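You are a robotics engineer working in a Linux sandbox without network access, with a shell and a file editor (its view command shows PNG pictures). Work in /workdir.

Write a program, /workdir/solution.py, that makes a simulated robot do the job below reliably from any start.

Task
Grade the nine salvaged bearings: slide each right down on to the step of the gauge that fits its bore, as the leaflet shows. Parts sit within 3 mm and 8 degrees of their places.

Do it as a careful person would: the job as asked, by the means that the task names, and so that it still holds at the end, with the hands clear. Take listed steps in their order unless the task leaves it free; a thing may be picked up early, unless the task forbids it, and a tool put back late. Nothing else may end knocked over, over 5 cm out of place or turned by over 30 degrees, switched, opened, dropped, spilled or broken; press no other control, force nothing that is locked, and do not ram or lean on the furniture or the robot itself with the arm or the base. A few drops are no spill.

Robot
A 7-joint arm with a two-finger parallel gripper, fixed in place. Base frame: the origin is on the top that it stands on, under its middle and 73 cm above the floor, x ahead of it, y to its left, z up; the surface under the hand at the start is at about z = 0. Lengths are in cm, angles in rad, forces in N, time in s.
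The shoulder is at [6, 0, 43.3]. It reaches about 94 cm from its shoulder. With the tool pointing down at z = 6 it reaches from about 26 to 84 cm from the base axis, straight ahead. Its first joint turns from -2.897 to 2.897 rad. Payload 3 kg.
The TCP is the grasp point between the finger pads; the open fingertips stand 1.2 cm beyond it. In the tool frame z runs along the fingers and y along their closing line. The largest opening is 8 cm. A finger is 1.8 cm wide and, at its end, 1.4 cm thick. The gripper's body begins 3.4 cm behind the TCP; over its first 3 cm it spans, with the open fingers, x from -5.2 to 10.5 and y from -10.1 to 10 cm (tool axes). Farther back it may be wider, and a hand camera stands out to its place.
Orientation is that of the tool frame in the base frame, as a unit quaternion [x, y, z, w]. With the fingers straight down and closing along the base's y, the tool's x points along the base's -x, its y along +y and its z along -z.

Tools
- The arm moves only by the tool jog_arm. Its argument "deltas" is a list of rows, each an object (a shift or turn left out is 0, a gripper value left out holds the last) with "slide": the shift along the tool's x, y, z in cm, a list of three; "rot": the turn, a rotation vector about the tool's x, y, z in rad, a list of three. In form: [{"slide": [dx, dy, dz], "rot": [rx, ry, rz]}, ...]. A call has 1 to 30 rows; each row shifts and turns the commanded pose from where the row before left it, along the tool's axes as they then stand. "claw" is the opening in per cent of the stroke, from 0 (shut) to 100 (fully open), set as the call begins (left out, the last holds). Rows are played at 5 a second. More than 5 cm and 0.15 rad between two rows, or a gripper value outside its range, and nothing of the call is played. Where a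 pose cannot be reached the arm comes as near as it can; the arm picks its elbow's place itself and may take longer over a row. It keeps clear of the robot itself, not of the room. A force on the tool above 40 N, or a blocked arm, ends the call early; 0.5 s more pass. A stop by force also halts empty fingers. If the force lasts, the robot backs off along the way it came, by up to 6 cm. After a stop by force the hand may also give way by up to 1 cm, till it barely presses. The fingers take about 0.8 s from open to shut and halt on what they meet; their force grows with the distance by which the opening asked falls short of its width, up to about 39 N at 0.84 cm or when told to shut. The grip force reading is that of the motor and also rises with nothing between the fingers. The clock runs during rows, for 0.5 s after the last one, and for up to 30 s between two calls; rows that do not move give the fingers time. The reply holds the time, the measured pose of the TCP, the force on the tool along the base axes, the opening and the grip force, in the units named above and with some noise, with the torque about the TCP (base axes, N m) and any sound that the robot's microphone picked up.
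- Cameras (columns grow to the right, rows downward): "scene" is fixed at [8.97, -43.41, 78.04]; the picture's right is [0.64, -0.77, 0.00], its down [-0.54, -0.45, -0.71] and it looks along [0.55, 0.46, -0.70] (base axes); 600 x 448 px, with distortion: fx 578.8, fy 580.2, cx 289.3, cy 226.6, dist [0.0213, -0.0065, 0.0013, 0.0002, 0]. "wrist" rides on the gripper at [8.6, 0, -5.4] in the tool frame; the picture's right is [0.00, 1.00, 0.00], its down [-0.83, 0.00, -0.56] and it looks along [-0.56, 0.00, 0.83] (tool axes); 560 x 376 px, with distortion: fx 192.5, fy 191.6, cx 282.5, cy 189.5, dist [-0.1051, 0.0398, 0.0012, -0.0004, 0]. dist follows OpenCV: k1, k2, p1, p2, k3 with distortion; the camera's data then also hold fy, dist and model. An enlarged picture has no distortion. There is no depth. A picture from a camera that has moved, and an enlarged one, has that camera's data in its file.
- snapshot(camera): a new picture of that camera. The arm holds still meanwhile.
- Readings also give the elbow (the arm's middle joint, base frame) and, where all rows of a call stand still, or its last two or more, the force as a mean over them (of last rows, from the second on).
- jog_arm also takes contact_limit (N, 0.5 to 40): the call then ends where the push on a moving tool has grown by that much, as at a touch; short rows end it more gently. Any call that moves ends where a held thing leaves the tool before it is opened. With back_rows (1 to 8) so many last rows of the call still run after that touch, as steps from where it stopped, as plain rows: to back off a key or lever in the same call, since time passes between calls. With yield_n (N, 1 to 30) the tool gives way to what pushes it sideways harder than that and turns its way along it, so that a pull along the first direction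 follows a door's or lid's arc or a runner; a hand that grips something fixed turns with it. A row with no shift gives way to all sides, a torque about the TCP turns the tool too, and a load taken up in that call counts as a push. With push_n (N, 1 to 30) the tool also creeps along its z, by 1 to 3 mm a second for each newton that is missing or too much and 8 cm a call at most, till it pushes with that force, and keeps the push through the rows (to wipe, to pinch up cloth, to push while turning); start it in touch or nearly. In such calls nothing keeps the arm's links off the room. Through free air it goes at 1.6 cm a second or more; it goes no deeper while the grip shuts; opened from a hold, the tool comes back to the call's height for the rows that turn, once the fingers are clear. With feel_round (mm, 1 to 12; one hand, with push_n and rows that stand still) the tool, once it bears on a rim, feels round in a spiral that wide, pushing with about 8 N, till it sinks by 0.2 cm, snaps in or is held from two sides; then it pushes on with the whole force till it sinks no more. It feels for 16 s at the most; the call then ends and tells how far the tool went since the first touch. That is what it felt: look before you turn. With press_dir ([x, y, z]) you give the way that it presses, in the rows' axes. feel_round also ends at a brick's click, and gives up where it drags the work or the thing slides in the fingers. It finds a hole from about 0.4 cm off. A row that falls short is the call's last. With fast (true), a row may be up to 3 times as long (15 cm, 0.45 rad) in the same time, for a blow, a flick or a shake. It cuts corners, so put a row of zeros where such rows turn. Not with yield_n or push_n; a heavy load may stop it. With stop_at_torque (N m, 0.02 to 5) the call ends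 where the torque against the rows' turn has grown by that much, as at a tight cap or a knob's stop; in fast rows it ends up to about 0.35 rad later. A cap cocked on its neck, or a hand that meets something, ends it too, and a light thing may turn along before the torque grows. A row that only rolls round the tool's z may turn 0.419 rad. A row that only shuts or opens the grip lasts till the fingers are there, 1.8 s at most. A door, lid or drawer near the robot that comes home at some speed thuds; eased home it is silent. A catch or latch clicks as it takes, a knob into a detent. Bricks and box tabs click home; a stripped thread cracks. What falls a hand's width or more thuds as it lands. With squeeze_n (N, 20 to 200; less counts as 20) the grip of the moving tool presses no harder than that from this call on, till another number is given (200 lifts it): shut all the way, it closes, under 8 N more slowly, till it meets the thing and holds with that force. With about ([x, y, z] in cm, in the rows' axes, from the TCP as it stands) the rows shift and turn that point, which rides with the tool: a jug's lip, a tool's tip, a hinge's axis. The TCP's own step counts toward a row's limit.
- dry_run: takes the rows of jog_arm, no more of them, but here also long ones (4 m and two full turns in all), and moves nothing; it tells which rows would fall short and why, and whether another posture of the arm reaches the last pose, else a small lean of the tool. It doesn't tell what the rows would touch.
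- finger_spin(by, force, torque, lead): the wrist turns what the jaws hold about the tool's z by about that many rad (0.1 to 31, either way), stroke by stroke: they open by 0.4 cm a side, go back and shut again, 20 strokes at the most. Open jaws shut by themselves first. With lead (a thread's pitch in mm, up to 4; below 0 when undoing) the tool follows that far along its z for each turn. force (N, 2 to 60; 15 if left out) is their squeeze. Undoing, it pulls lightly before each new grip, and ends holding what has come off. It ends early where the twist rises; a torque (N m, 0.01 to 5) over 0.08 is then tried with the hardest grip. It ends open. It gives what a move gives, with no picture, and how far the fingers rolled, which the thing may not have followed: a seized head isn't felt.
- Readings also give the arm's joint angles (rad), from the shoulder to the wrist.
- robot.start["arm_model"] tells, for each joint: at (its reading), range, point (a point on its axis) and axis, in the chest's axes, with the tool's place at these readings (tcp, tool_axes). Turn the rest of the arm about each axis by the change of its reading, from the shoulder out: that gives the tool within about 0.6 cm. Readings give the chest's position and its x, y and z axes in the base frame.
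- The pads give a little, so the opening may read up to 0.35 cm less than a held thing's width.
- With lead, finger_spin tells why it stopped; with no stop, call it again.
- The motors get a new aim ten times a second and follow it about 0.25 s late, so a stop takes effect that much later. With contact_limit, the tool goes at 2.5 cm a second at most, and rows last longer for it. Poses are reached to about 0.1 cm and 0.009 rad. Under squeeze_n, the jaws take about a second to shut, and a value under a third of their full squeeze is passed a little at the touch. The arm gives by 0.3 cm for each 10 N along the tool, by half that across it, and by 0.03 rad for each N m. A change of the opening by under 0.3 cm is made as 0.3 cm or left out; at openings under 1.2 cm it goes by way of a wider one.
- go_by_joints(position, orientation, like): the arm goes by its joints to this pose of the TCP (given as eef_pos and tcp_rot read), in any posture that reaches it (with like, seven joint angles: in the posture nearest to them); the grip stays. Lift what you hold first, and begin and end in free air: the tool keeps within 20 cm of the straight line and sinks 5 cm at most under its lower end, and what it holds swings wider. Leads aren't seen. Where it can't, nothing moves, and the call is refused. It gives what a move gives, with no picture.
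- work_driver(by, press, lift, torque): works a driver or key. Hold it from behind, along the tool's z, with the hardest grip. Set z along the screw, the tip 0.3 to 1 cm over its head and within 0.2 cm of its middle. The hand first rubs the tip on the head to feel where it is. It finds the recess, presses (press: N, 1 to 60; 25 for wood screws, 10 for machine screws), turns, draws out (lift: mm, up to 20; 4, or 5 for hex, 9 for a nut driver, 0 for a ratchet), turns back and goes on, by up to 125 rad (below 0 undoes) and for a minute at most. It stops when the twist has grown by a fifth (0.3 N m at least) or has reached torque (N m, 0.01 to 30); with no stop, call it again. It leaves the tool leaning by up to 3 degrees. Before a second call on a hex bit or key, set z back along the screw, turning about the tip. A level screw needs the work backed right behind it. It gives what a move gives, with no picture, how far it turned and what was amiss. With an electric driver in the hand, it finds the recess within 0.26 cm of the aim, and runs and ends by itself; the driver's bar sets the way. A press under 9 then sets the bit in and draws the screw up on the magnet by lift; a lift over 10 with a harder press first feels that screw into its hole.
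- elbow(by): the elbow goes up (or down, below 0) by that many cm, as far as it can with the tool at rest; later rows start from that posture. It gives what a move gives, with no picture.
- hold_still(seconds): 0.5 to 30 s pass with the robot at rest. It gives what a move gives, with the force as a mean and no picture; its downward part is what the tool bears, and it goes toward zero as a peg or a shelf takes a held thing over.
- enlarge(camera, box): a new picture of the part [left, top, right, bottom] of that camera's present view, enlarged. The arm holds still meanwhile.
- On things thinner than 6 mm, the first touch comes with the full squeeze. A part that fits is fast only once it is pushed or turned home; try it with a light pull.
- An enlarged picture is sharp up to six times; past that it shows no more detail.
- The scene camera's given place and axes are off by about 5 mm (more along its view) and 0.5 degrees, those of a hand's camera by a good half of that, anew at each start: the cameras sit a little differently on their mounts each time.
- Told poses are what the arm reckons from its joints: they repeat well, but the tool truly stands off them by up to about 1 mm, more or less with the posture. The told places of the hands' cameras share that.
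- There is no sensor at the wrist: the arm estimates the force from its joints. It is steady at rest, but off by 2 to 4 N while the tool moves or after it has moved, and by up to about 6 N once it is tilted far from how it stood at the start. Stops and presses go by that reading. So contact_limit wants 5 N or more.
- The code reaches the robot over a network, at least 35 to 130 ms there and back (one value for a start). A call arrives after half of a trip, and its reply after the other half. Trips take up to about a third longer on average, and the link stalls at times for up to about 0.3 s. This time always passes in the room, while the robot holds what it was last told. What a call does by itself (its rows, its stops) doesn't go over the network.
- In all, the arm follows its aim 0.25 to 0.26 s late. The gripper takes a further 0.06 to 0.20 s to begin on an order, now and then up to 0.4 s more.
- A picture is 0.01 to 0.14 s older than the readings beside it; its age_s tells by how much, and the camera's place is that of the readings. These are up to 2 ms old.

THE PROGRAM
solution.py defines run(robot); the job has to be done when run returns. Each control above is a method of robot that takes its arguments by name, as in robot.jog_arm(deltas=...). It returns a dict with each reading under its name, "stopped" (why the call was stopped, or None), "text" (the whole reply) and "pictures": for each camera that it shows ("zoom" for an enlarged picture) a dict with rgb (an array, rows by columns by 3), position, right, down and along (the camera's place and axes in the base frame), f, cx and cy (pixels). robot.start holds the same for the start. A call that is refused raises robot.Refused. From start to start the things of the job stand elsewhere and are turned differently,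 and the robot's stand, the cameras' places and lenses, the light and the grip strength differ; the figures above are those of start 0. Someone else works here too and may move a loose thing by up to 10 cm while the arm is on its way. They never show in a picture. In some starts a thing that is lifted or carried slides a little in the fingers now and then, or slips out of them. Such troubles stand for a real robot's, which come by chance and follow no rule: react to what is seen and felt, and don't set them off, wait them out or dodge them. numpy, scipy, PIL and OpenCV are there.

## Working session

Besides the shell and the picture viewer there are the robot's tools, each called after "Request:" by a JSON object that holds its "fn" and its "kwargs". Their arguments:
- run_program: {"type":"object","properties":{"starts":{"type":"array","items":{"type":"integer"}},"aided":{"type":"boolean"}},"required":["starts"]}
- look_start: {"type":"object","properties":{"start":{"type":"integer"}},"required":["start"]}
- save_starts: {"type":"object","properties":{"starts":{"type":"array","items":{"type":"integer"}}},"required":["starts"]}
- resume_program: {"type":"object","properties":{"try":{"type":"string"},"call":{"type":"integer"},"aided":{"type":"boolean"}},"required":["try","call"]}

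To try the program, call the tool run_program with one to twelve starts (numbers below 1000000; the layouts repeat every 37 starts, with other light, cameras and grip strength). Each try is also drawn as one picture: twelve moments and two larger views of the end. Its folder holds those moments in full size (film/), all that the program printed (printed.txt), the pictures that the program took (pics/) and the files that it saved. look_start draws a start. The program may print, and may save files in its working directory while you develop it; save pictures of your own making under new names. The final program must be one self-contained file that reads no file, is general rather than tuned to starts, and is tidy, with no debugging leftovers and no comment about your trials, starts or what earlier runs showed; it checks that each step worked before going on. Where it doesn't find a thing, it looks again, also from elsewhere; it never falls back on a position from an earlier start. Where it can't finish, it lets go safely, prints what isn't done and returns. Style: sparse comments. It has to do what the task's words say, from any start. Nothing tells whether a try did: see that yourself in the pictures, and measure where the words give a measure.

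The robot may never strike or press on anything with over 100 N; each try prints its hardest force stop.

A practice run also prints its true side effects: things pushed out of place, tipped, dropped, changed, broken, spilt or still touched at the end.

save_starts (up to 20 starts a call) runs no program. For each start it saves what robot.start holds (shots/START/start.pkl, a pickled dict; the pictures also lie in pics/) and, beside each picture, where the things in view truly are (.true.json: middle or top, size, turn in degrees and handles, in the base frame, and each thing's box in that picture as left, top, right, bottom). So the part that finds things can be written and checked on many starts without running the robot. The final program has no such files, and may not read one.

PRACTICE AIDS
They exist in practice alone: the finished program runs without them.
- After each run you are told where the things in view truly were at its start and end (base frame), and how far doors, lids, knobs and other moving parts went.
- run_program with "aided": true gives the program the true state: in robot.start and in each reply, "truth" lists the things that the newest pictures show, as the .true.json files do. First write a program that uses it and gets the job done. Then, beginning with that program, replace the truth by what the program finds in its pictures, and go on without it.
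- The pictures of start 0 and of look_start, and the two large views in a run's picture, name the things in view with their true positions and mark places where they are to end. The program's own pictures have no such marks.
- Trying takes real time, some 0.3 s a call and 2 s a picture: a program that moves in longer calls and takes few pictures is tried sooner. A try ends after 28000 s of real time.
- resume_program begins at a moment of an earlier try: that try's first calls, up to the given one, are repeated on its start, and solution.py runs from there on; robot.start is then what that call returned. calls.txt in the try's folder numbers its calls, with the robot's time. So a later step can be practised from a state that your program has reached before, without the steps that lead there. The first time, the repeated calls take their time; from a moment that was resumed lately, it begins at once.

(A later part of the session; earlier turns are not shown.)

```bash
cd /workdir/dev; cat p1_base.py p2_vision.py
```

```text
"""Grade nine bearings on the stepped gauge: large ones first, then medium, then small."""
import heapq
from collections import namedtuple
from contextlib import suppress
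from functools import cache, partial
from itertools import islice, product

import cv2
import numpy as np
from scipy.optimize import least_squares
from scipy.spatial.transform import Rotation

Kind = namedtuple('Kind', 'name colour post step bore outer width')
Ring = namedtuple('Ring', 'kind top normal score')
Pose = namedtuple('Pose', 'position axes')
Plan = namedtuple('Plan', 'cost option joints poses')

# In the leaflet's order; bore and outer are radii (cm).
KINDS = [
    Kind('large black', 'black', 0, 1, 1.50, 2.75, 1.3),
    Kind('large red', 'red', 1, 1, 1.25, 2.60, 1.5),
    Kind('large blue', 'blue', 2, 1, 1.10, 2.50, 1.4),
    Kind('medium red', 'red', 0, 2, 1.00, 2.10, 1.2),
    Kind('medium blue', 'blue', 1, 2, 0.85, 2.00, 1.2),
    Kind('medium black', 'black', 2, 2, 0.75, 1.75, 1.1),
    Kind('small blue', 'blue', 0, 3, 0.60, 1.60, 1.0),
    Kind('small black', 'black', 1, 3, 0.50, 1.50, 0.9),
    Kind('small red', 'red', 2, 3, 0.40, 1.20, 0.8),
]
BOARD = np.array([30.5, 14.5, 1.2])  # half length, half width, top
PLATE = np.array([12.5, 5.0, 2.8])
POST_PLACES = np.array([[-8.5, 0.5, 0], [0, 0.5, 0], [8.5, 0.5, 0]])
# For each post: the collar, then its three steps.
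STEP_TOPS = np.array([[3.6, 5.6, 7.5, 9.2], [3.6, 5.8, 7.7, 9.3], [3.6, 5.7, 7.5, 9.0]])
STEP_RADII = np.array([[1.8, 1.5, 1.0, 0.6], [1.55, 1.25, 0.85, 0.5], [1.4, 1.1, 0.75, 0.4]]) - 0.018
CHAMFER = 0.12
LEAFLET_FACE = np.array([[-21, -9.65, 0], [21, -9.65, 0], [21, 4.4, 26.5], [-21, 4.4, 26.5]])

UP = np.array([0.0, 0.0, 1.0])
TOOL_DOWN = np.diag([-1.0, 1.0, -1.0])
# The wrist camera in the tool frame; the columns are its right, down and along.
CAMERA = Pose(np.array([8.62, 0, -5.4]), np.array([[0, -0.8269, -0.5623], [1, 0, 0], [0, -0.5623, 0.8269]]))

TOUCH = 10  # N
# Side to look at the gauge from (rad), and distance.
CALIBRATION_VIEWS = [(-1.57, 30), (-1.57, 16), (1.57, 16), (2.3, 23), (-0.9, 21), (1.0, 26), (-2.3, 19)]
# Aims for entering a step. The leaning hand gives way forwards under load, so they lie a little behind the post.
NUDGES = 0.08 * np.array([[0, 0, 0], [0, 0, 0], [-1, 0, 0], [0, 1, 0], [0, -1, 0], [1, 0, 0]]) - [0.06, 0, 0]
SURE = 0.7  # score of a bearing that is seen well


class Retry(Exception):
    """A step did not work; look again and start it over."""


class Lost(Retry):
    """A bearing is nowhere to be seen."""


class Moved(Retry):
    """The gauge is not where it was measured."""


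def unit(v):
    return v / np.maximum(np.linalg.norm(v, axis=-1, keepdims=True), 1e-9)


def turn(vector):
    return Rotation.from_rotvec(vector).as_matrix()


def rotvec(matrix):
    return Rotation.from_matrix(matrix).as_rotvec()


def angle(a, b):
    return np.arccos(np.clip((unit(a) * unit(b)).sum(-1), -1, 1))


def tip_to(normal):
    """The smallest rotation that takes the z axis to the normal."""
    half = unit(normal + UP + [1e-7, 0, 0])
    return (2 * half[..., None] * half[..., None, :] - np.eye(3)) * [-1, -1, 1]


def hand_axes(heading, pitch):
    """Tool axes: pointing down, leant by pitch so that the camera rises, then turned about the vertical."""
    return turn(np.multiply.outer(heading, UP)) @ turn(np.multiply.outer(pitch, [0, 1, 0])) @ TOOL_DOWN


def heading_of(axes):
    return np.arctan2(-axes[..., 0, 1], axes[..., 1, 1])


def shifted(pose, shift):
    return Pose(pose.position + shift, pose.axes)


def middle_of(ring):
    return ring.top - ring.kind.width / 2 * ring.normal


def ring_in_base(ring, tool):
    return ring._replace(top=tool.position + tool.axes @ ring.top, normal=tool.axes @ ring.normal)


def ring_in_tool(ring, tool):
    return ring._replace(top=(ring.top - tool.position) @ tool.axes, normal=ring.normal @ tool.axes)


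def placed(pose, points):
    """Points of a thing that stands at pose = (x, y, yaw), in the base frame."""
    return np.asarray(points, float) @ turn(pose[2] * UP).T + [pose[0], pose[1], 0]


def local(pose, points):
    return (points - [pose[0], pose[1], 0]) @ turn(pose[2] * UP)


def spokes(count):
    a = np.linspace(0, 2 * np.pi, count, endpoint=False)
    return np.stack([np.cos(a), np.sin(a), 0 * a], 1)


def grid(*axes):
    return np.stack(np.meshgrid(*axes, indexing='ij'), -1).reshape(-1, len(axes))


def span(half, step):
    n = int(round(half / step))
    return np.arange(-n, n + 1) * step


class Picture:
    def __init__(self, data, mount=np.zeros(6), offset=0):
        self.data = data
        self.rgb = cv2.GaussianBlur(np.asarray(data['rgb'], np.float32), (0, 0), 0.8)
        self.size = np.array(self.rgb.shape[1::-1])
        self.focal = np.array([data['f'], data.get('fy', data['f'])])
        self.centre = np.array([data['cx'], data['cy']])
        self.told_position = np.array(data['position'], float) - offset
        self.told_axes = turn(rotvec(np.stack([data['right'], data['down'], data['along']], 1)))
        self.remount(mount)

    def remount(self, mount):
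        self.position = self.told_position + self.told_axes @ mount[:3]
        self.axes = self.told_axes @ turn(mount[3:])

    def tool(self):
        axes = self.told_axes @ CAMERA.axes.T
        return Pose(self.told_position - axes @ CAMERA.position, axes)

    def project(self, points):
        rays = (points - self.position) @ self.axes
        xy = np.clip(rays[..., :2] / np.maximum(rays[..., 2:], 1e-6), -9, 9)
        if self.data.get('dist') is not None:
            k1, k2, p1, p2, k3 = self.data['dist']
            x, y = xy[..., 0], xy[..., 1]
            r = x * x + y * y
            gain = 1 + r * (k1 + r * (k2 + r * k3))
            xy = np.stack([x * gain + 2 * p1 * x * y + p2 * (r + 2 * x * x),
                           y * gain + 2 * p2 * x * y + p1 * (r + 2 * y * y)], -1)
        return xy * self.focal + self.centre

    def shows(self, pixels, border=3):
        return ((pixels >= border) & (pixels < self.size - 1 - border)).all(-1)

    def scale(self, point):
        return self.focal[0] / np.maximum((point - self.position) @ self.axes[:, 2], 1.0)

    def sample(self, pixels, image=None):
        pixels = pixels.astype(np.float32)
        return cv2.remap(self.rgb if image is None else image, pixels[..., 0], pixels[..., 1],
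                         cv2.INTER_LINEAR, borderMode=cv2.BORDER_REPLICATE)

    def across(self, points, tangents):
        pixels = self.project(points)
        along = unit(self.project(points + 0.01 * tangents) - pixels)
        return pixels, along[..., ::-1] * [1, -1]

    def edges(self, pixels, normals, reach):
        """Offset and strength of the best edge within reach along each normal."""
        steps = span(reach + 1, 0.5)
        line = self.sample(pixels[:, None] + steps[:, None] * normals[:, None])
        slope = np.linalg.norm(line[:, 2:] - line[:, :-2], axis=2)
        left, mid, right = slope[:, :-2], slope[:, 1:-1], slope[:, 2:]
        steps = steps[2:-2]
        merit = np.sqrt(mid) * ((mid >= left) & (mid > right)) * np.exp(-(steps / reach) ** 2)
        best = np.arange(len(pixels)), merit.argmax(1)
        bend = np.minimum(left[best] - 2 * mid[best] + right[best], -1e-6)
        offset = steps[best[1]] + np.clip(0.25 * (left[best] - right[best]) / bend, -0.5, 0.5)
        return offset, mid[best] * (merit[best] > 0) * self.shows(pixels)

    def edge_match(self, pixels, normals, width):
        """How well each row of points lies on edges, from 0 to 1."""
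        step = self.sample(pixels + width * normals) - self.sample(pixels - width * normals)
        return (np.sqrt(np.minimum(np.linalg.norm(step, axis=-1) / 80, 1)) * self.shows(pixels)).mean(-1)


def fit_edges(picture, model, guess, reaches, stiffness):
    """Fit parameters to the picture's edges. model(x) gives points and their tangents; the stiffness pulls x to 0."""
    x = np.array(guess, float)
    for reach in reaches:
        pixels, normals = picture.across(*model(x))
        offset, strength = picture.edges(pixels, normals, reach)
        effect = np.array([((picture.project(model(x + d)[0]) - pixels) * normals).sum(1) for d in 1e-4 * np.eye(len(x))]) / 1e-4
        weight = 1.0 * (strength > 3.5)
        for _ in range(6):
            step = np.linalg.solve(effect * weight @ effect.T + stiffness, effect @ (weight * offset) - stiffness @ x)
            weight = (strength > 3.5) / np.hypot(1, (offset - step @ effect) / 0.4)
        x += step
    return x


def on_edges(picture, points, tangents):
    pixels, normals = picture.across(points, tangents)
    offset, strength = picture.edges(pixels, normals, 2.5)
    return (strength > 3.5) * np.exp(-(offset / 0.9) ** 2)


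def outline_pairs(corners, margin, count):
    """Points just inside and just outside a rectangle's sides."""
    inside, outside = [], []
    for i in range(4):
        a, b, c = corners[i], corners[(i + 1) % 4], corners[(i + 2) % 4]
        line = a + np.linspace(0.1, 0.9, count)[:, None] * (b - a)
        inside.append(line + margin * unit(c - b))
        outside.append(line - margin * unit(c - b))
    return np.concatenate(inside), np.concatenate(outside)


def rectangle(size):
    return size * np.array([[-1, -1, 1], [1, -1, 1], [1, 1, 1], [-1, 1, 1]])


def outline_scores(pictures, corners, contrast, poses, margin, count):
    points = np.concatenate(outline_pairs(corners, margin, count))
    scores = []
    for chunk in np.array_split(poses, len(poses) // 4000 + 1):
        world = points @ turn(chunk[:, 2:] * UP).transpose(0, 2, 1) + (chunk * [1, 1, 0])[:, None]
        total, seen = 0, 0
        for picture in pictures:
            pixels = picture.project(world)
            inside, outside = np.split(np.log(picture.sample(pixels) + 5), 2, axis=1)
            valid = np.logical_and(*np.split(picture.shows(pixels), 2, axis=1))
            total = total + np.tanh(contrast(inside - outside)) * valid
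            seen = seen + valid
        scores.append((total / np.maximum(seen, 1)).mean(1))
    return np.concatenate(scores)


def fit_outline(pictures, corners, contrast, poses, step, finest):
    """The best of the poses for a flat rectangle, refined, and its score."""
    pose = poses[outline_scores(pictures, corners, contrast, poses, step, 6).argmax()]
    lever = np.abs(corners[:, 0]).max()
    while step > finest:
        step /= 2
        poses = pose + grid(*[span(3, 1)] * 3) * [step, step, step / lever]
        scores = outline_scores(pictures, corners, contrast, poses, 1.5 * step, 16)
        pose = poses[scores.argmax()]
    return pose, outline_scores(pictures, corners, contrast, pose[None], 1.0, 16)[0]


def green_on_orange(change):
    return np.minimum((change[..., 1] - change[..., 0]) / 0.2, -change[..., 0] / 0.3)


def orange_on_wood(change):
    return (change[..., 0] + change[..., 1] - change[..., 2]) / 0.4


def white_on_room(change):
    return np.minimum(change[..., 2], change[..., 1]) / 0.6


def find_plate(picture):
    poses = grid(span(90, 2), span(90, 2), np.radians(np.arange(0, 180, 10)))
    poses = poses[picture.shows(picture.project(poses * [1, 1, 0] + PLATE[2] * UP))]
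    poses = poses[np.abs(np.hypot(poses[:, 0], poses[:, 1]) - 55) < 35]
    if not len(poses):
        return None, 0.0
    return fit_outline([picture], rectangle(PLATE), green_on_orange, poses, 2.0, 0.2)


def find_leaflet(pictures, gauge):
    beside = grid(span(22, 2), np.arange(18, 44, 2.0), np.radians(span(30, 5)))
    poses = np.c_[placed(gauge, beside * [1, 1, 0])[:, :2], beside[:, 2] + gauge[2]]
    return fit_outline(pictures, LEAFLET_FACE, white_on_room, poses, 2.0, 0.15)


def find_board(pictures, gauge):
    poses = gauge + grid(span(10, 1), span(10, 1), np.radians(span(10, 2)))
    return fit_outline(pictures, rectangle(BOARD), orange_on_wood, poses, 1.0, 0.1)


def post_edges(post, foot, camera, first_step=1):
    """The chamfers' circles that the camera can see, relative to the post's foot."""
    out = spokes(40)
    radii, tops = STEP_RADII[post], STEP_TOPS[post]
    eye = camera - foot
    points, tangents = [], []
    for step in range(first_step, 4):
        flat = out * (radii[step] - CHAMFER) + tops[step] * UP
        rim = out * radii[step] + (tops[step] - CHAMFER) * UP
        facing = (unit(out + UP) * unit(eye - rim)).sum(1)
        for circle, seen in (flat, np.abs(facing - 0.1) > 0.15), (rim, facing > 0.25):
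            for above in range(step + 1, 4):
                for z in np.linspace(tops[above - 1], tops[above], 6):
                    crossing = circle + (eye - circle) * ((z - circle[0, 2]) / (eye[2] - circle[0, 2]))
                    seen = seen & (np.linalg.norm(crossing[:, :2], axis=1) > radii[above] + 0.03)
            points.append(circle[seen])
            tangents.append(np.cross(UP, out)[seen])
    return np.concatenate(points), np.concatenate(tangents)


def locate_post(picture, post, foot, search, depth, first_step=1):
    """The post's foot and the fit's score. It is sought so far across and along the line of sight."""
    points, tangents = post_edges(post, foot, picture.position, first_step)
    normals = picture.across(points + foot, tangents)[1]
    sight = tip_to(unit(picture.position - foot - 7 * UP))
    pixel = 1 / picture.scale(foot + 7 * UP)
    shifts = grid(span(search, 2 * pixel), span(search, 2 * pixel), span(depth, 0.3)) @ sight.T
    scores = [picture.edge_match(picture.project(points + foot + chunk[:, None]), normals, 1.2)
              for chunk in np.array_split(shifts, len(shifts) // 4000 + 1)]
    start = foot + shifts[np.concatenate(scores).argmax()]
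    points, tangents = post_edges(post, start, picture.position, first_step)
    stiffness = sight * [0.01, 0.01, (0.03 + depth) ** -3] @ sight.T
    found = foot + fit_edges(picture, lambda x: (points + foot + x, tangents), start - foot, (3, 2, 2), stiffness)
    return found, on_edges(picture, points + found, tangents).mean()


def calibrate(sightings, gauge):
    """From (picture, post, foot) sightings: the camera's error on its mount, the gauge's pose, and each misfit in cm."""
    seen = []
    for picture, post, foot in sightings:
        points = post_edges(post, foot, picture.position)[0][::6]
        seen.append((points, picture.project(points + foot), picture.scale(foot + 7.5 * UP)))

    def misfits(x):
        for (picture, post, _), (points, pixels, scale) in zip(sightings, seen):
            picture.remount(x[:6])
            yield (picture.project(points + placed(x[6:], POST_PLACES[post])) - pixels).ravel() / scale / np.sqrt(len(points))

    def residuals(x):
        return np.concatenate([*misfits(x), 0.025 * x[:3] / 0.3, 0.025 * x[3:6] / 0.006])

    x = least_squares(residuals, np.r_[np.zeros(6), gauge], x_scale='jac').x
    return x[:6], x[6:], np.array([np.linalg.norm(misfit) for misfit in misfits(x)])


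def face_radii(kind):
    """Edges on a bearing's face: the outer rim, the seal's two borders and the bore's rim."""
    race = 0.207 * (kind.outer - kind.bore)
    return np.array([kind.outer - 0.06, kind.outer - race, kind.bore + race, kind.bore + 0.06])


def face_edges(kind, top, normal, count=48):
    frame = np.swapaxes(tip_to(normal), -1, -2)
    out = spokes(count)
    points = (face_radii(kind)[:, None, None] * out).reshape(-1, 3)
    return top[..., None, :] + points @ frame, np.tile(out[:, [1, 0, 2]] * [-1, 1, 0], (4, 1)) @ frame


def has_colour(picture, kind, tops, normals):
    band = face_radii(kind)[1:3].mean() * spokes(24) @ tip_to(normals).transpose(0, 2, 1)
    red, green, blue = np.log(picture.sample(picture.project(tops[:, None] + band)) + 5).transpose(2, 0, 1)
    colours = np.select([np.median(red - green, 1) > 0.48, np.median(blue - green, 1) > 0.04], ['red', 'blue'], 'black')
    return colours == kind.colour


def fit_ring(picture, guess, reaches):
    kind, frame = guess.kind, tip_to(guess.normal)

    def pose(x):
        return guess.top + x[:3], unit(frame @ [x[3], x[4], 1])

    top, normal = pose(fit_edges(picture, lambda x: face_edges(kind, *pose(x)), np.zeros(5), reaches, np.diag([1, 1, 1, 20, 20])))
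    rim, outer, inner, bore = on_edges(picture, *face_edges(kind, top, normal)).reshape(4, -1).mean(1)
    valid = angle(normal, picture.position - top) < 1.2 and has_colour(picture, kind, top[None], normal[None])[0]
    return Ring(kind, top, normal, valid * (0.7 * np.sqrt(outer * inner) + 0.3 * np.sqrt(rim * bore)))


def find_ellipses(picture):
    """Ellipses along the zero crossings of band-passed brightness and colour."""
    red, green, blue = np.log(picture.rgb + 12).transpose(2, 0, 1)
    found = []
    for channel in green, red - green, blue - red:
        for fine, wide in (0.6, 2.5), (1.2, 7.0):
            band = cv2.GaussianBlur(channel, (0, 0), fine) - cv2.GaussianBlur(channel, (0, 0), wide)
            for level in -0.04, 0.04:
                contours = cv2.findContours((band > level).astype(np.uint8), cv2.RETR_LIST, cv2.CHAIN_APPROX_NONE)[0]
                for contour in contours:
                    n = len(contour)
                    if n < 28:
                        continue
                    pieces = [(0, n)] + [(i * n // 6, n // 2) for i in range(6) if n >= 80]
                    pieces += [(i * n // 8, n // 4) for i in range(8) if n >= 200]
                    for first, length in pieces:
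                        arc = np.roll(contour[:, 0], -first, 0)[:length].astype(np.float32)
                        (x, y), (a, b), tilt = cv2.fitEllipse(arc)
                        if not 8 < max(a, b) < picture.size[0] or min(a, b) < 0.33 * max(a, b) or length < 0.6 * (a + b):
                            continue
                        cos, sin = np.cos(np.radians(tilt)), np.sin(np.radians(tilt))
                        axes = np.array([[cos, -sin], [sin, cos]])
                        miss = np.hypot(*((arc - [x, y]) @ axes / [a, b]).T).std() * min(a, b)
                        if miss < 0.45 + 0.004 * max(a, b):
                            found.append((miss / np.sqrt(length), np.array([x, y]), axes * [a / 2, b / 2]))
                            if length == n:
                                break
    ellipses, kept = [], np.zeros((0, 3))
    for _, middle, shape in sorted(found, key=lambda item: item[0]):
        key = np.r_[middle, np.linalg.norm(shape)]
        if (np.linalg.norm(kept - key, axis=1) > 0.8 + 0.02 * key[2]).all():
            ellipses.append((middle, shape))
            kept = np.r_[kept, key[None]]
    return ellipses


def circle_poses(picture, middle, shape):
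    """The two circles of radius 1 that look like this ellipse: (centre seen from the camera, normal)."""
    to_unit = np.linalg.inv(shape) @ np.c_[np.diag(picture.focal), picture.centre - middle]
    (neg, low, high), axes = np.linalg.eigh(to_unit.T @ to_unit - np.outer(UP, UP))
    a, b = np.sqrt(max(high - low, 0) / (high - neg)), np.sqrt((low - neg) / (high - neg))
    poses = []
    for sign in 1, -1:
        normal = sign * a * axes[:, 2] + b * axes[:, 0]
        centre = (sign * a * neg * axes[:, 2] + b * high * axes[:, 0]) / np.sqrt(-neg * high)
        centre = centre * np.sign(centre[2])
        poses.append((picture.axes @ centre, picture.axes @ normal * -np.sign(normal @ centre)))
    return poses


def look_alike(picture, a, b):
    """Whether two rings would be one and the same in this picture."""
    sizes = [ring.kind.outer / np.linalg.norm(ring.top - picture.position) for ring in (a, b)]
    return (a.kind.colour == b.kind.colour and abs(np.log(sizes[0] / sizes[1])) < 0.15
            and angle(a.top - picture.position, b.top - picture.position) < 0.5 * sizes[0])


def find_rings(picture, kinds, doubt):
    """Bearings of these kinds in the picture, best first. doubt(ring) tells how far a pose is from a possible one."""
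    circles = [pose for ellipse in find_ellipses(picture) for pose in circle_poses(picture, *ellipse)]
    if not circles:
        return []
    centres, normals = map(np.array, zip(*circles))
    guesses = []
    for kind in kinds:
        for radius in face_radii(kind)[:3]:
            tops = picture.position + radius * centres
            widths = np.maximum(1.0, 0.04 * picture.scale(tops))[:, None, None]
            scores = picture.edge_match(*picture.across(*face_edges(kind, tops, normals, 24)), widths)
            likely = (scores > 0.3) & (tops[:, 2] > -2) & has_colour(picture, kind, tops, normals)
            guesses += [Ring(kind, tops[i], normals[i], scores[i]) for i in np.flatnonzero(likely)]
    rings, tried = [], []
    for guess in sorted(guesses, key=lambda ring: -ring.score):
        distance = np.linalg.norm(guess.top - picture.position)
        if any(ring.score > 0.8 and angle(ring.top - picture.position, guess.top - picture.position) * distance
               < guess.kind.bore and not look_alike(picture, ring, guess) for ring in rings):
            continue
        alike = [g for g in tried if g.kind == guess.kind and look_alike(picture, g, guess)]
        if len(alike) > 3 or sum(angle(g.normal, guess.normal) < 0.2 for g in alike) > 1 or doubt(guess) > 0.3 + 0.08 * distance:
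            continue
        tried.append(guess)
        ring = fit_ring(picture, guess, (3, 3, 2, 2))
        if ring.score > 0.5 and doubt(ring) < 0.3 + 0.02 * distance:
            rings.append(ring)
    return sorted(rings, key=lambda ring: 0.1 * (angle(ring.normal, UP) + doubt(ring)) - ring.score)
```

```bash
cd /workdir/dev; cat p3_world.py p4_plan.py
```

```text
def box_distance(points, low, high):
    gap = np.maximum(low - points, points - high)
    return np.linalg.norm(np.maximum(gap, 0), axis=-1) + np.minimum(gap.max(-1), 0)


def disc_distance(points, top, normal, radius, depth):
    offset = points - top
    height = offset @ normal
    out = np.sqrt(np.maximum((offset * offset).sum(-1) - height ** 2, 0)) - radius
    over = np.abs(height + depth / 2) - depth / 2
    return np.hypot(np.maximum(out, 0), np.maximum(over, 0)) + np.minimum(np.maximum(out, over), 0)


def box_points(low, high, spacing, padding):
    """Rows of (x, y, z, padding) all over a box."""
    points = grid(*[np.linspace(a, b, int(np.ceil((b - a) / spacing)) + 1) for a, b in zip(low, high)])
    points = points[(np.isclose(points, low) | np.isclose(points, high)).any(1)]
    return np.c_[points, np.full(len(points), padding)]


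# Corners, point spacing and padding of the gripper's body, the plug on its back and the camera.
HAND_BOXES = [
    ([-1.7, -10.2, -3.4], [1.7, 10.2, -3.4], 1.03, 0.1),
    ([-2.1, -10.2, -6.5], [2.1, 10.2, -4.6], 2.1, 0.25),
    ([-2.6, -10.2, -11.0], [2.6, 10.2, -8.5], 2.7, 0.5),
    ([-5.2, -2.0, -8.2], [-3.0, 2.0, -4.6], 2.0, 0.4),
    ([7.8, -1.3, -8.3], [11.0, 1.3, -4.9], 1.8, 0.3),
]
HAND_BODY = np.concatenate([
    *[box_points(*box) for box in HAND_BOXES],
    [[x, 0, -10.5 + 0.35 * x, 1.5] for x in (3, 5, 7)],
    [[0, y, -13, 2.5] for y in (-7, 8)],
    [[0, 0, z, 4.8] for z in (-14, -17, -20, -23)],
])


def hand_points(opening, held=None):
    side = opening / 2
    finger = np.concatenate([box_points([-0.9, side, -0.6], [0.9, side + 1.4, 1.2], 0.7, 0),
                             box_points([-1.05, side, -3.4], [1.05, side + 2.6, -1.2], 1.2, 0.1)])
    parts = [HAND_BODY, finger, finger * [1, -1, 1, 1]]
    if held is not None:
        disc = grid(span(1, 0.25), span(1, 0.25), [0]) * held.kind.outer
        disc = disc[np.linalg.norm(disc, axis=1) <= held.kind.outer] @ tip_to(held.normal).T
        parts.append(np.c_[disc + held.top - held.kind.width * held.normal, np.full(len(disc), 0.1)])
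    return np.concatenate(parts)


def underside(ring):
    out = spokes(24) @ tip_to(ring.normal).T
    radii = np.linspace(ring.kind.bore + 0.1, ring.kind.outer - 0.03, 3)
    return ring.top - ring.kind.width * ring.normal + np.concatenate([r * out for r in radii])


class World:
    """What is known to stand on the table, as signed distances."""

    def __init__(self):
        self.gauge = self.board = self.leaflet = None
        self.loose, self.last_seen, self.seated = {}, {}, []

    def feet(self):
        return placed(self.gauge, POST_PLACES)

    def seat(self, kind):
        return Ring(kind, self.feet()[kind.post] + (STEP_TOPS[kind.post, kind.step - 1] + kind.width) * UP, UP, 1)

    def is_seated(self, ring):
        return np.linalg.norm(ring.top - self.seat(ring.kind).top) < 0.22 and angle(ring.normal, UP) < 0.1

    def to_ground(self, points):
        if self.board is None:
            return points[..., 2]
        return np.minimum(points[..., 2], box_distance(local(self.board, points), -BOARD, BOARD))

    def to_parts(self, points, padding=0.0, skip=None):
        """Distance to the gauge and the bearings, less the padding, up to 3 cm."""
        distance = np.full(points.shape[:-1], 3.0)
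        low = points[..., 2] - padding < STEP_TOPS.max() + 3
        if self.gauge is None or not low.any():
            return distance
        points, padding = points[low], np.broadcast_to(padding, low.shape)[low]
        discs = [(foot + top * UP, UP, radius, top) for foot, tops, radii in zip(self.feet(), STEP_TOPS, STEP_RADII)
                 for top, radius in zip(tops, radii)]
        discs += [(ring.top, ring.normal, ring.kind.outer, ring.kind.width)
                  for ring in [*self.loose.values(), *map(self.seat, self.seated)] if ring.kind != skip]
        nearest = box_distance(local(self.gauge, points), -PLATE, PLATE)
        reach = 3 + padding.max()
        bounds = points.min(0) - reach, points.max(0) + reach
        for disc, away in zip(discs, box_distance(np.array([disc[0] for disc in discs]), *bounds)):
            if away < disc[2] + 1.5:
                nearest = np.minimum(nearest, disc_distance(points, *disc))
        distance[low] = np.minimum(nearest - padding, 3)
        return distance

    def to_leaflet(self, points):
        if self.leaflet is None:
            return points[..., 2] - LEAFLET_FACE[2, 2]
        points = local(self.leaflet, points)
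        low, high = LEAFLET_FACE[0], LEAFLET_FACE[2]
        front = (points - low) @ unit(np.cross([1, 0, 0], high - low))
        return np.maximum(front, box_distance(points, low, np.array([high[0], -low[1], high[2]])))

    @staticmethod
    def to_stand(points):
        plate = box_distance(points, np.array([-19, -13, 7]), np.array([15, 21.5, 10]))
        column = np.hypot(points[..., 0] - 6, points[..., 1]) - 8.4
        return np.minimum(plate, np.maximum(column, points[..., 2] - 52))

    def to_tall(self, points):
        return np.minimum(self.to_leaflet(points) - 1.0, self.to_stand(points) - 0.5)

    def to_tips(self, poses):
        """Distance from the gripper's body to the posts' thin ends, which could pass between its points."""
        if self.gauge is None:
            return np.inf
        radii = np.tile(STEP_RADII[:, 3], 6)
        centres = np.concatenate([self.feet() + np.outer(STEP_TOPS[:, 3] - STEP_RADII[:, 3] - down, UP) for down in 0.4 * np.arange(6)])
        centres = (centres - poses.position[:, None]) @ poses.axes
        return np.min([box_distance(centres, low, high) - radii for low, high, *_ in HAND_BOXES], axis=(0, 2)) - 0.2

    def room(self, points, padding, skip=None):
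        """The least room that each row of points has to the ground, and to everything else."""
        rest = np.minimum(self.to_parts(points, padding, skip), self.to_tall(points) - padding)
        return (self.to_ground(points) - padding).min(-1), rest.min(-1)

    def explains(self, picture, ring):
        """Whether this sighting is only a drawing on the leaflet or a bearing that is already seated."""
        return (self.to_leaflet(np.linspace(picture.position, ring.top, 30)).min() < 0.3
                or any(look_alike(picture, ring, self.seat(kind)) for kind in self.seated))

    def doubt(self, ring):
        """How far the ring is from resting on something, be it another bearing that it hides."""
        points = underside(ring)
        gap = np.minimum(self.to_ground(points), self.to_parts(points, skip=ring.kind)).min()
        return min(abs(gap), abs(gap - 1.2) + 0.2)

    def settled(self, ring):
        """The ring, levelled if it nearly is, and set on the ground if it nearly touches it."""
        if angle(ring.normal, UP) < 0.05:
            ring = ring._replace(normal=UP)
        gap = self.to_ground(underside(ring)).min()
        return ring._replace(top=ring.top - gap * ring.normal) if gap < 0.2 else ring


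def claw_for(opening):
    return min(100.0, float(12.5 * opening))


class Arm:
    def __init__(self, robot):
        self.robot = robot
        model, chest = robot.start['arm_model'], np.array(robot.start['chest position'])
        self.zero = np.array(model['at'])
        self.pivots, self.hinges = np.array(model['point']) + chest, unit(np.array(model['axis']))
        self.home = Pose(np.array(model['tcp']) + chest, turn(rotvec(np.array(model['tool_axes']).T)))
        # Near its limits the arm swings its elbow out.
        self.limits = np.array(model['range']).T + np.array([[0.1, 0.1, 0.1, 0.5, 0.1, 0.15, 0.12], [-0.11] * 7])
        self.aim = None
        self.read(robot.start)

    def read(self, reply):
        """Take in a reply. Rows start from the commanded pose, which is tracked here as the aim."""
        self.pose = Pose(np.array(reply['eef_pos'], float), Rotation.from_quat(reply['tcp_rot']).as_matrix())
        self.joints, self.width = np.array(reply['joint angles'], float), reply['width']
        if self.aim is None or reply['stopped']:
            self.aim = self.pose
        miss, twist = self.pose.position - self.aim.position, rotvec(self.pose.axes @ self.aim.axes.T)
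        gain = 0.4 if np.linalg.norm(miss) < 0.11 and np.linalg.norm(twist) < 0.014 else 1.0
        self.aim = Pose(self.aim.position + gain * miss, turn(gain * twist) @ self.aim.axes)
        return not reply['stopped'] and np.linalg.norm(miss) < 0.5 and np.linalg.norm(twist) < 0.05

    def forward(self, joints):
        """Tool poses, joint pivots and joint axes for rows of joint angles."""
        axes, shift = np.tile(np.eye(3), (len(joints), 1, 1)), 0
        pivots, hinges = [], []
        for j in range(7):
            pivots.append(axes @ self.pivots[j] + shift)
            hinges.append(axes @ self.hinges[j])
            axes = axes @ turn(np.outer(joints[:, j] - self.zero[j], self.hinges[j]))
            shift = pivots[-1] - axes @ self.pivots[j]
        return Pose(axes @ self.home.position + shift, axes @ self.home.axes), np.stack(pivots, 1), np.stack(hinges, 1)

    def solve(self, goals, seeds=None):
        """Joint angles with the elbow up for rows of poses, and how strained they are (infinite if out of reach)."""
        if seeds is None:
            wrist = goals.position - 20 * goals.axes[:, :, 2]
            azimuth = np.arctan2(wrist[:, 1], wrist[:, 0] - self.pivots[0, 0])
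            seeds = np.tile([0, 0.4, 0, 1.9, 0, 0.9, 0], (len(azimuth), 1))
            seeds[:, 0], seeds[:, 6] = azimuth, (azimuth - heading_of(goals.axes) + 3.93) % (2 * np.pi) - 3.93
        joints = np.clip(seeds, *self.limits)
        for pull in [2.0] * 10 + [0.5] * 5 + [0.0] * 10:
            tool, pivots, hinges = self.forward(joints)
            error = np.c_[goals.position - tool.position, 20 * rotvec(goals.axes @ tool.axes.transpose(0, 2, 1))]
            effect = np.concatenate([np.cross(hinges, tool.position[:, None] - pivots), 20 * hinges], 2)
            ease = pull * np.array([0, 0, 4, 0, 1, 0, 0])
            step = np.linalg.solve(effect @ effect.transpose(0, 2, 1) + np.diag(ease + 0.5),
                                   effect @ error[..., None] - (ease * joints)[..., None])[..., 0]
            joints = np.clip(joints + step / np.maximum(1, np.abs(step).max(1, keepdims=True) / 0.4), *self.limits)
        spare = np.minimum(joints - self.limits[0], self.limits[1] - joints)
        strain = (3 * np.maximum(0.3 - spare, 0).sum(1) + 2 * np.maximum(0.35 - joints[:, 5], 0)
                  + 0.4 * np.abs(joints[:, 4]) + np.abs(joints[:, 2]))
        return joints, np.where(np.linalg.norm(error, axis=1) < 0.05, strain, np.inf)

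    def rows(self, poses, step=4.0, twist=0.13):
        rows, start = [], self.aim
        for pose in poses:
            shift, spin = pose.position - start.position, rotvec(start.axes.T @ pose.axes)
            count = int(np.ceil(max(np.linalg.norm(shift) / step, np.linalg.norm(spin) / twist, 1)))
            rows += [{'slide': (shift @ start.axes @ turn(spin * i / count) / count).tolist(), 'rot': (spin / count).tolist()}
                     for i in range(count)]
            start = pose
        return rows

    def can_follow(self, poses):
        poses = poses[::-(len(poses) // 30 + 1)][::-1]
        try:
            return 'would fall short' not in self.robot.dry_run(deltas=self.rows(poses, np.inf, np.inf))
        except self.robot.Refused:
            return False

    def move(self, poses, step=4.0, **options):
        """Go through the poses on straight lines; False if stopped or short of them."""
        rows = self.rows(poses, step)
        for first in range(0, len(rows), 30):
            for row in rows[first:first + 30]:
                self.aim = Pose(self.aim.position + self.aim.axes @ row['slide'], self.aim.axes @ turn(row['rot']))
            if not self.read(self.robot.jog_arm(deltas=rows[first:first + 30], **options)):
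                return False
        return True

    def raise_elbow(self, joints):
        """Bring the elbow back up if it has drifted away from where this posture has it."""
        planned, actual = self.forward(np.array([joints, self.joints]))[1][:, 3]
        if np.linalg.norm(planned - actual) > 7 and planned[2] > actual[2] + 0.5:
            with suppress(self.robot.Refused):
                self.read(self.robot.elbow(by=float(planned[2] - actual[2])))

    def grip(self, opening):
        self.read(self.robot.jog_arm(deltas=[{'slide': [0, 0, 0]}] * 6, claw=claw_for(opening)))
HEADINGS = np.radians(np.arange(-180, 180, 15))
PITCHES = np.radians(np.arange(-10, 86, 5))


def opening_for(kind, aside=0.0):
    return 2 * (kind.outer + abs(aside)) + 1.1


@cache
def grasped(kind, pitch):
    """The bearing in the tool frame, gripped so that the pads end just above its underside."""
    axes = hand_axes(0.0, pitch)
    corner = axes @ [-0.9 * np.sign(pitch), 0, 1.2]
    top = [max(corner[0] - 0.3, 0), 0, corner[2] - 0.15 + kind.width]
    return Ring(kind, top @ axes, UP @ axes, 1)


def way_in(goal, along_fingers):
    """Standoff, knee and goal of a grasp; the way in is plumb or along the fingers."""
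    knee = shifted(goal, 1.8 * UP)
    return [shifted(knee, 6 * (-goal.axes[:, 2] if along_fingers else UP)), knee, goal]


def square_grasp(ring, option):
    """A grasp across the bearing. If the hand comes down aside of it, the closing fingers draw it to their middle."""
    heading, pitch, along_fingers, aside = option
    axes = tip_to(ring.normal) @ hand_axes(heading, pitch)
    return way_in(Pose(ring.top - axes @ (grasped(ring.kind, pitch).top + [0, aside, 0]), axes), along_fingers)


def skew_grasp(ring, option):
    """A grasp by two opposite points of the rims, for a leaning bearing that leaves no room for a square one."""
    heading, pitch, along_fingers, _, roll = option
    axes = turn(heading * UP) @ turn([roll, 0, 0]) @ hand_axes(0.0, pitch)
    kind, normal = ring.kind, ring.normal @ axes
    contact = kind.outer * unit([0, 1, 0] - normal[1] * normal) + np.sign(normal[1]) * kind.width / 2 * normal
    inside = np.array([abs(contact[0]) - 0.65, 0, 0.95 - abs(contact[2])])
    return way_in(Pose(middle_of(ring) - axes @ inside, axes), along_fingers)


def adjusted_grasp(plan, old, new):
    """The plan's poses, carried along from the old ring to the new one."""
    goal, change = plan.poses[-1], tip_to(new.normal) @ tip_to(old.normal).T
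    return way_in(Pose(new.top + change @ (goal.position - old.top), change @ goal.axes), plan.option[2])


def stand_in(held, normal):
    """A bearing that faces this way and whose underside is level with the held one's lowest point."""
    low = ((underside(held) - middle_of(held)) @ normal).min()
    return held._replace(top=middle_of(held) + (low + held.kind.width) * normal, normal=normal)


def carrying(held, heading, top):
    """The tool pose that holds the bearing level with its top there."""
    axes = turn(heading * UP) @ tip_to(TOOL_DOWN @ held.normal).T @ TOOL_DOWN
    return Pose(top - axes @ held.top, axes)


def placing_poses(held, top, clear, option):
    """Standoff (with the place in the camera's view), hover and goal for bringing the bearing's top there."""
    heading, short = option
    hover = carrying(held, heading, np.r_[top[:2], clear + 0.8 + held.kind.width])
    ahead = -turn(heading * UP)[:, 0]
    camera = ahead @ hover.axes @ (CAMERA.position - held.top)
    back = max(camera, camera + 1.65 * (held.kind.outer - camera) + 2)
    return [shifted(hover, 1.3 * UP - back * ahead), hover, carrying(held, heading, top + short * UP)]


def stacked(poses):
    return Pose(*map(np.array, zip(*poses)))


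def along(poses):
    """Closely spaced poses on the lines between poses that share their axes."""
    return stacked([Pose(position, a.axes) for a, b in zip(poses, poses[1:]) for position in
                    np.linspace(a.position, b.position, int(np.linalg.norm(b.position - a.position) / 0.9) + 2)])


class Planner:
    def __init__(self, arm, world):
        self.arm, self.world = arm, world
        self.failed_grasps = []

    def hand_room(self, poses, points, skip=None):
        cloud = poses.position[:, None] + points[:, :3] @ poses.axes.transpose(0, 2, 1)
        ground, rest = self.world.room(cloud, points[:, 3], skip)
        return ground, np.minimum(rest, self.world.to_tips(poses))

    def arm_room(self, joints):
        _, pivots, hinges = self.arm.forward(joints)
        elbow, wrist, side = pivots[:, 3], pivots[:, 5], 6 * hinges[:, 5]
        balls = [wrist + share * (elbow - wrist) for share in (0, 0.2, 0.4)] + [wrist + side, wrist - side]
        return np.minimum(*self.world.room(np.stack(balls, 1), 6.0))

    def hidden(self, pose, target, radius):
        """How far the stand or the leaflet come into the camera's view of the target."""
        eye = pose.position + pose.axes @ CAMERA.position
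        share = np.linspace(0.2, 1, 17)
        line = target + share[:, None] * (eye - target)
        return max((radius * (1 - share) - self.world.to_tall(line) - 1).max(), 0)

    def ranked(self, options, lines, costs, judge):
        """Plans for the reachable options, cheapest first. judge(option, poses) adds to the cost and may be slow."""
        joints, strain = self.arm.solve(stacked([poses[-1] for poses in lines]))
        first, more = self.arm.solve(stacked([poses[0] for poses in lines]), joints)
        costs = costs + strain + 0.5 * more + 0.1 * np.abs(first - self.arm.joints).sum(1)
        costs[np.minimum(self.arm_room(joints), self.arm_room(first)) < 0] = np.inf
        queue = sorted((cost, False, i) for i, cost in enumerate(costs))
        while queue and queue[0][0] < np.inf:
            cost, judged, i = heapq.heappop(queue)
            if judged:
                yield Plan(cost, options[i], first[i], lines[i])
            else:
                heapq.heappush(queue, (cost + judge(options[i], lines[i]), True, i))

    def views(self, target, direction, distance, points):
        options = grid(HEADINGS, np.radians([5, 20, 35, 50, 65]), np.radians([3, 20]))
        heading, pitch, rise = options.T
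        axes = hand_axes(heading, pitch)
        sights = np.einsum('nij,nj->ni', axes @ CAMERA.axes, np.c_[0 * rise, -np.sin(rise), np.cos(rise)])
        lines = [[Pose(*pose)] for pose in zip(target - distance * sights - axes @ CAMERA.position, axes)]

        def judge(option, poses):
            if min(self.hand_room(stacked(poses), points)) < 1.2:
                return np.inf
            return self.hidden(poses[0], target, 5)

        return self.ranked(options, lines, 5 * angle(-sights, direction) + 0.5 * rise, judge)

    def grasp_cost(self, ring, option, poses):
        kind, goal, (along_fingers, aside) = ring.kind, poses[-1], option[2:4]
        line, points = along(poses), hand_points(opening_for(kind, aside))
        if np.min(self.hand_room(stacked([goal]), points, kind)) < 0.05:
            return np.inf
        ground, rest = self.hand_room(line, points, kind)
        own = disc_distance(line.position[:, None] + points[:, :3] @ goal.axes.T, ring.top, ring.normal, kind.outer, kind.width)
        on_post = np.linalg.norm((self.world.feet() - ring.top)[:, :2], axis=1).min() < kind.outer
        if ground.min() < 0.05 or rest.min() < 0.05 or own.min() < 0.25 or on_post and along_fingers:
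            return np.inf
        if aside and not self.can_draw(ring, aside, goal):
            return np.inf
        repeats = sum(np.linalg.norm(goal.position - failed.position) < 1 and np.linalg.norm(goal.axes - failed.axes) < 0.5
                      for failed in self.failed_grasps)
        return 3 * max(0.9 - rest.min(), 0) + 2 * self.hidden(poses[0], ring.top, kind.outer) + 3 * repeats

    def can_draw(self, ring, aside, goal):
        """Whether the closing fingers and the bearing between them have a free way."""
        for share in 0.3, 0.65, 1:
            rim = underside(ring) + ring.kind.width / 2 * ring.normal - share * aside * goal.axes[:, 1]
            room = self.hand_room(stacked([goal]), hand_points(opening_for(ring.kind, (1 - share) * aside)), ring.kind)
            if np.min(room) < 0.05 or min(self.world.room(rim, 0.0, ring.kind)) < -0.2:
                return False
        return True

    def square_grasps(self, ring):
        kind = ring.kind
        options = grid(HEADINGS, PITCHES, [0, 1], np.array([0, -0.5, 0.5]) * (8 - opening_for(kind)))
        onward = {}

        def judge(option, poses):
            cost, pitch = self.grasp_cost(ring, option, poses), option[1]
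            if cost < np.inf and pitch not in onward:
                plan = next(self.seatings(grasped(kind, pitch)), None)
                onward[pitch] = 20 if plan is None else 0.5 * plan.cost
            return cost + onward.get(pitch, 0)

        lines = [square_grasp(ring, option) for option in options]
        slope = np.abs([poses[0].axes[2, 1] for poses in lines])
        liked = np.radians(45 if kind.step == 1 else 35)
        costs = 2 * np.abs(options[:, 1] - liked) + 0.4 * options[:, 2] + 2 * (options[:, 3] != 0) + 3 * slope
        return self.ranked(options, lines, costs, judge)

    def skew_grasps(self, ring):
        options = grid(HEADINGS, PITCHES[2:14], [0, 1], [0], np.radians(span(15, 7.5)))
        lines = [skew_grasp(ring, option) for option in options]
        skew = np.abs([poses[0].axes[:, 1] @ ring.normal for poses in lines])
        return self.ranked(options, lines, np.where(skew < 0.5, 8 * skew, np.inf), partial(self.grasp_cost, ring))

    def grasps(self, ring):
        yield from islice(self.square_grasps(ring), 15)
        yield from self.skew_grasps(ring)

    def placings(self, held, top, clear):
        options = grid(HEADINGS, [0, 0.5, 1.0])

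        def judge(option, poses):
            ground, rest = self.hand_room(along(poses), hand_points(opening_for(held.kind)), held.kind)
            if ground.min() < 0 or rest.min() < 0.05:
                return np.inf
            return 3 * max(0.45 - rest.min(), 0)

        return self.ranked(options, [placing_poses(held, top, clear, option) for option in options], 4 * options[:, 1], judge)

    def seatings(self, held):
        return self.placings(held, self.world.seat(held.kind).top, STEP_TOPS[held.kind.post, 3])

    def detours(self, joints):
        """The posture itself and higher ones to get there from."""
        tool = self.arm.forward(joints[None])[0]
        rises = np.array([[2.5], [5], [8], [12], [18], [27]]) * UP
        raised, strain = self.arm.solve(Pose(tool.position + rises, np.repeat(tool.axes, 6, 0)), np.tile(joints, (6, 1)))
        high = np.array([joints[0], -0.05, 0, 2.2, 0, 0.9, joints[6]])
        return [joints, *raised[strain < np.inf], *[joints + share * (high - joints) for share in (0.35, 0.7, 1)]]

    def straightened(self, joints):
        """Postures between the same ends that keep the tool on a line and its tilt steady, or None."""
        position, axes = self.arm.forward(joints)[0]
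        share = np.linspace(0, 1, len(joints))[:, None]
        swing = np.diff(np.unwrap(heading_of(axes))).sum() * UP
        rest = rotvec(axes[0].T @ turn(-swing) @ axes[-1])
        line = Pose(position[0] + share * (position[-1] - position[0]), turn(share * swing) @ axes[0] @ turn(share * rest))
        joints, strain = self.arm.solve(line, joints)
        return joints if strain.max() < np.inf and np.abs(np.diff(joints[1:], axis=0)).max(initial=0) < 0.3 else None

    def route(self, goal, points, straight):
        """Tool poses on a clear way to this posture, or None."""
        ends = np.array([self.arm.joints, goal])

        def survey(joints):
            tool = self.arm.forward(joints)[0]
            return tool, np.minimum(np.minimum(*self.hand_room(tool, points)), self.arm_room(joints))

        end_tools, end_rooms = survey(ends)

        @cache
        def leg(a, b):
            joints = np.linspace(a, b, int(np.abs(np.subtract(b, a)) @ [36, 36, 18, 24, 12, 12, 6]) + 2)
            joints = self.straightened(joints) if straight else joints
            if joints is None:
                return None
            tool, room = survey(joints)
            away = np.linalg.norm(tool.position[:, None] - end_tools.position, axis=2)
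            clear = (room >= np.minimum((end_rooms - 0.15 + 0.15 * away).min(1), 2.2)).all()
            return thinned([Pose(*pose) for pose in zip(*tool)]) if clear else None

        count = 5 if straight else None
        ways = np.array([[ends[0], a, b, goal] for a, b in product(self.detours(ends[0])[:count], self.detours(goal)[:count])])
        for way in ways[np.linalg.norm(np.diff(ways, axis=1) * [2, 2, 1, 2, 1, 1, 0.5], axis=2).sum(1).argsort()]:
            steps = [(tuple(a), tuple(b)) for a, b in zip(way, way[1:]) if (a != b).any()]
            if all(leg(*step) for step in steps):
                return [pose for step in steps for pose in leg(*step)]
        return None


def thinned(poses):
    """As few of these poses as make rows of full length, and a halt at the last."""
    kept = [poses[0]]
    for pose, following in zip(poses[1:], poses[2:]):
        if (np.linalg.norm(following.position - kept[-1].position) > 4
                or np.linalg.norm(rotvec(following.axes @ kept[-1].axes.T)) > 0.13):
            kept.append(pose)
    return kept[1:] + [poses[-1]] * 2
```

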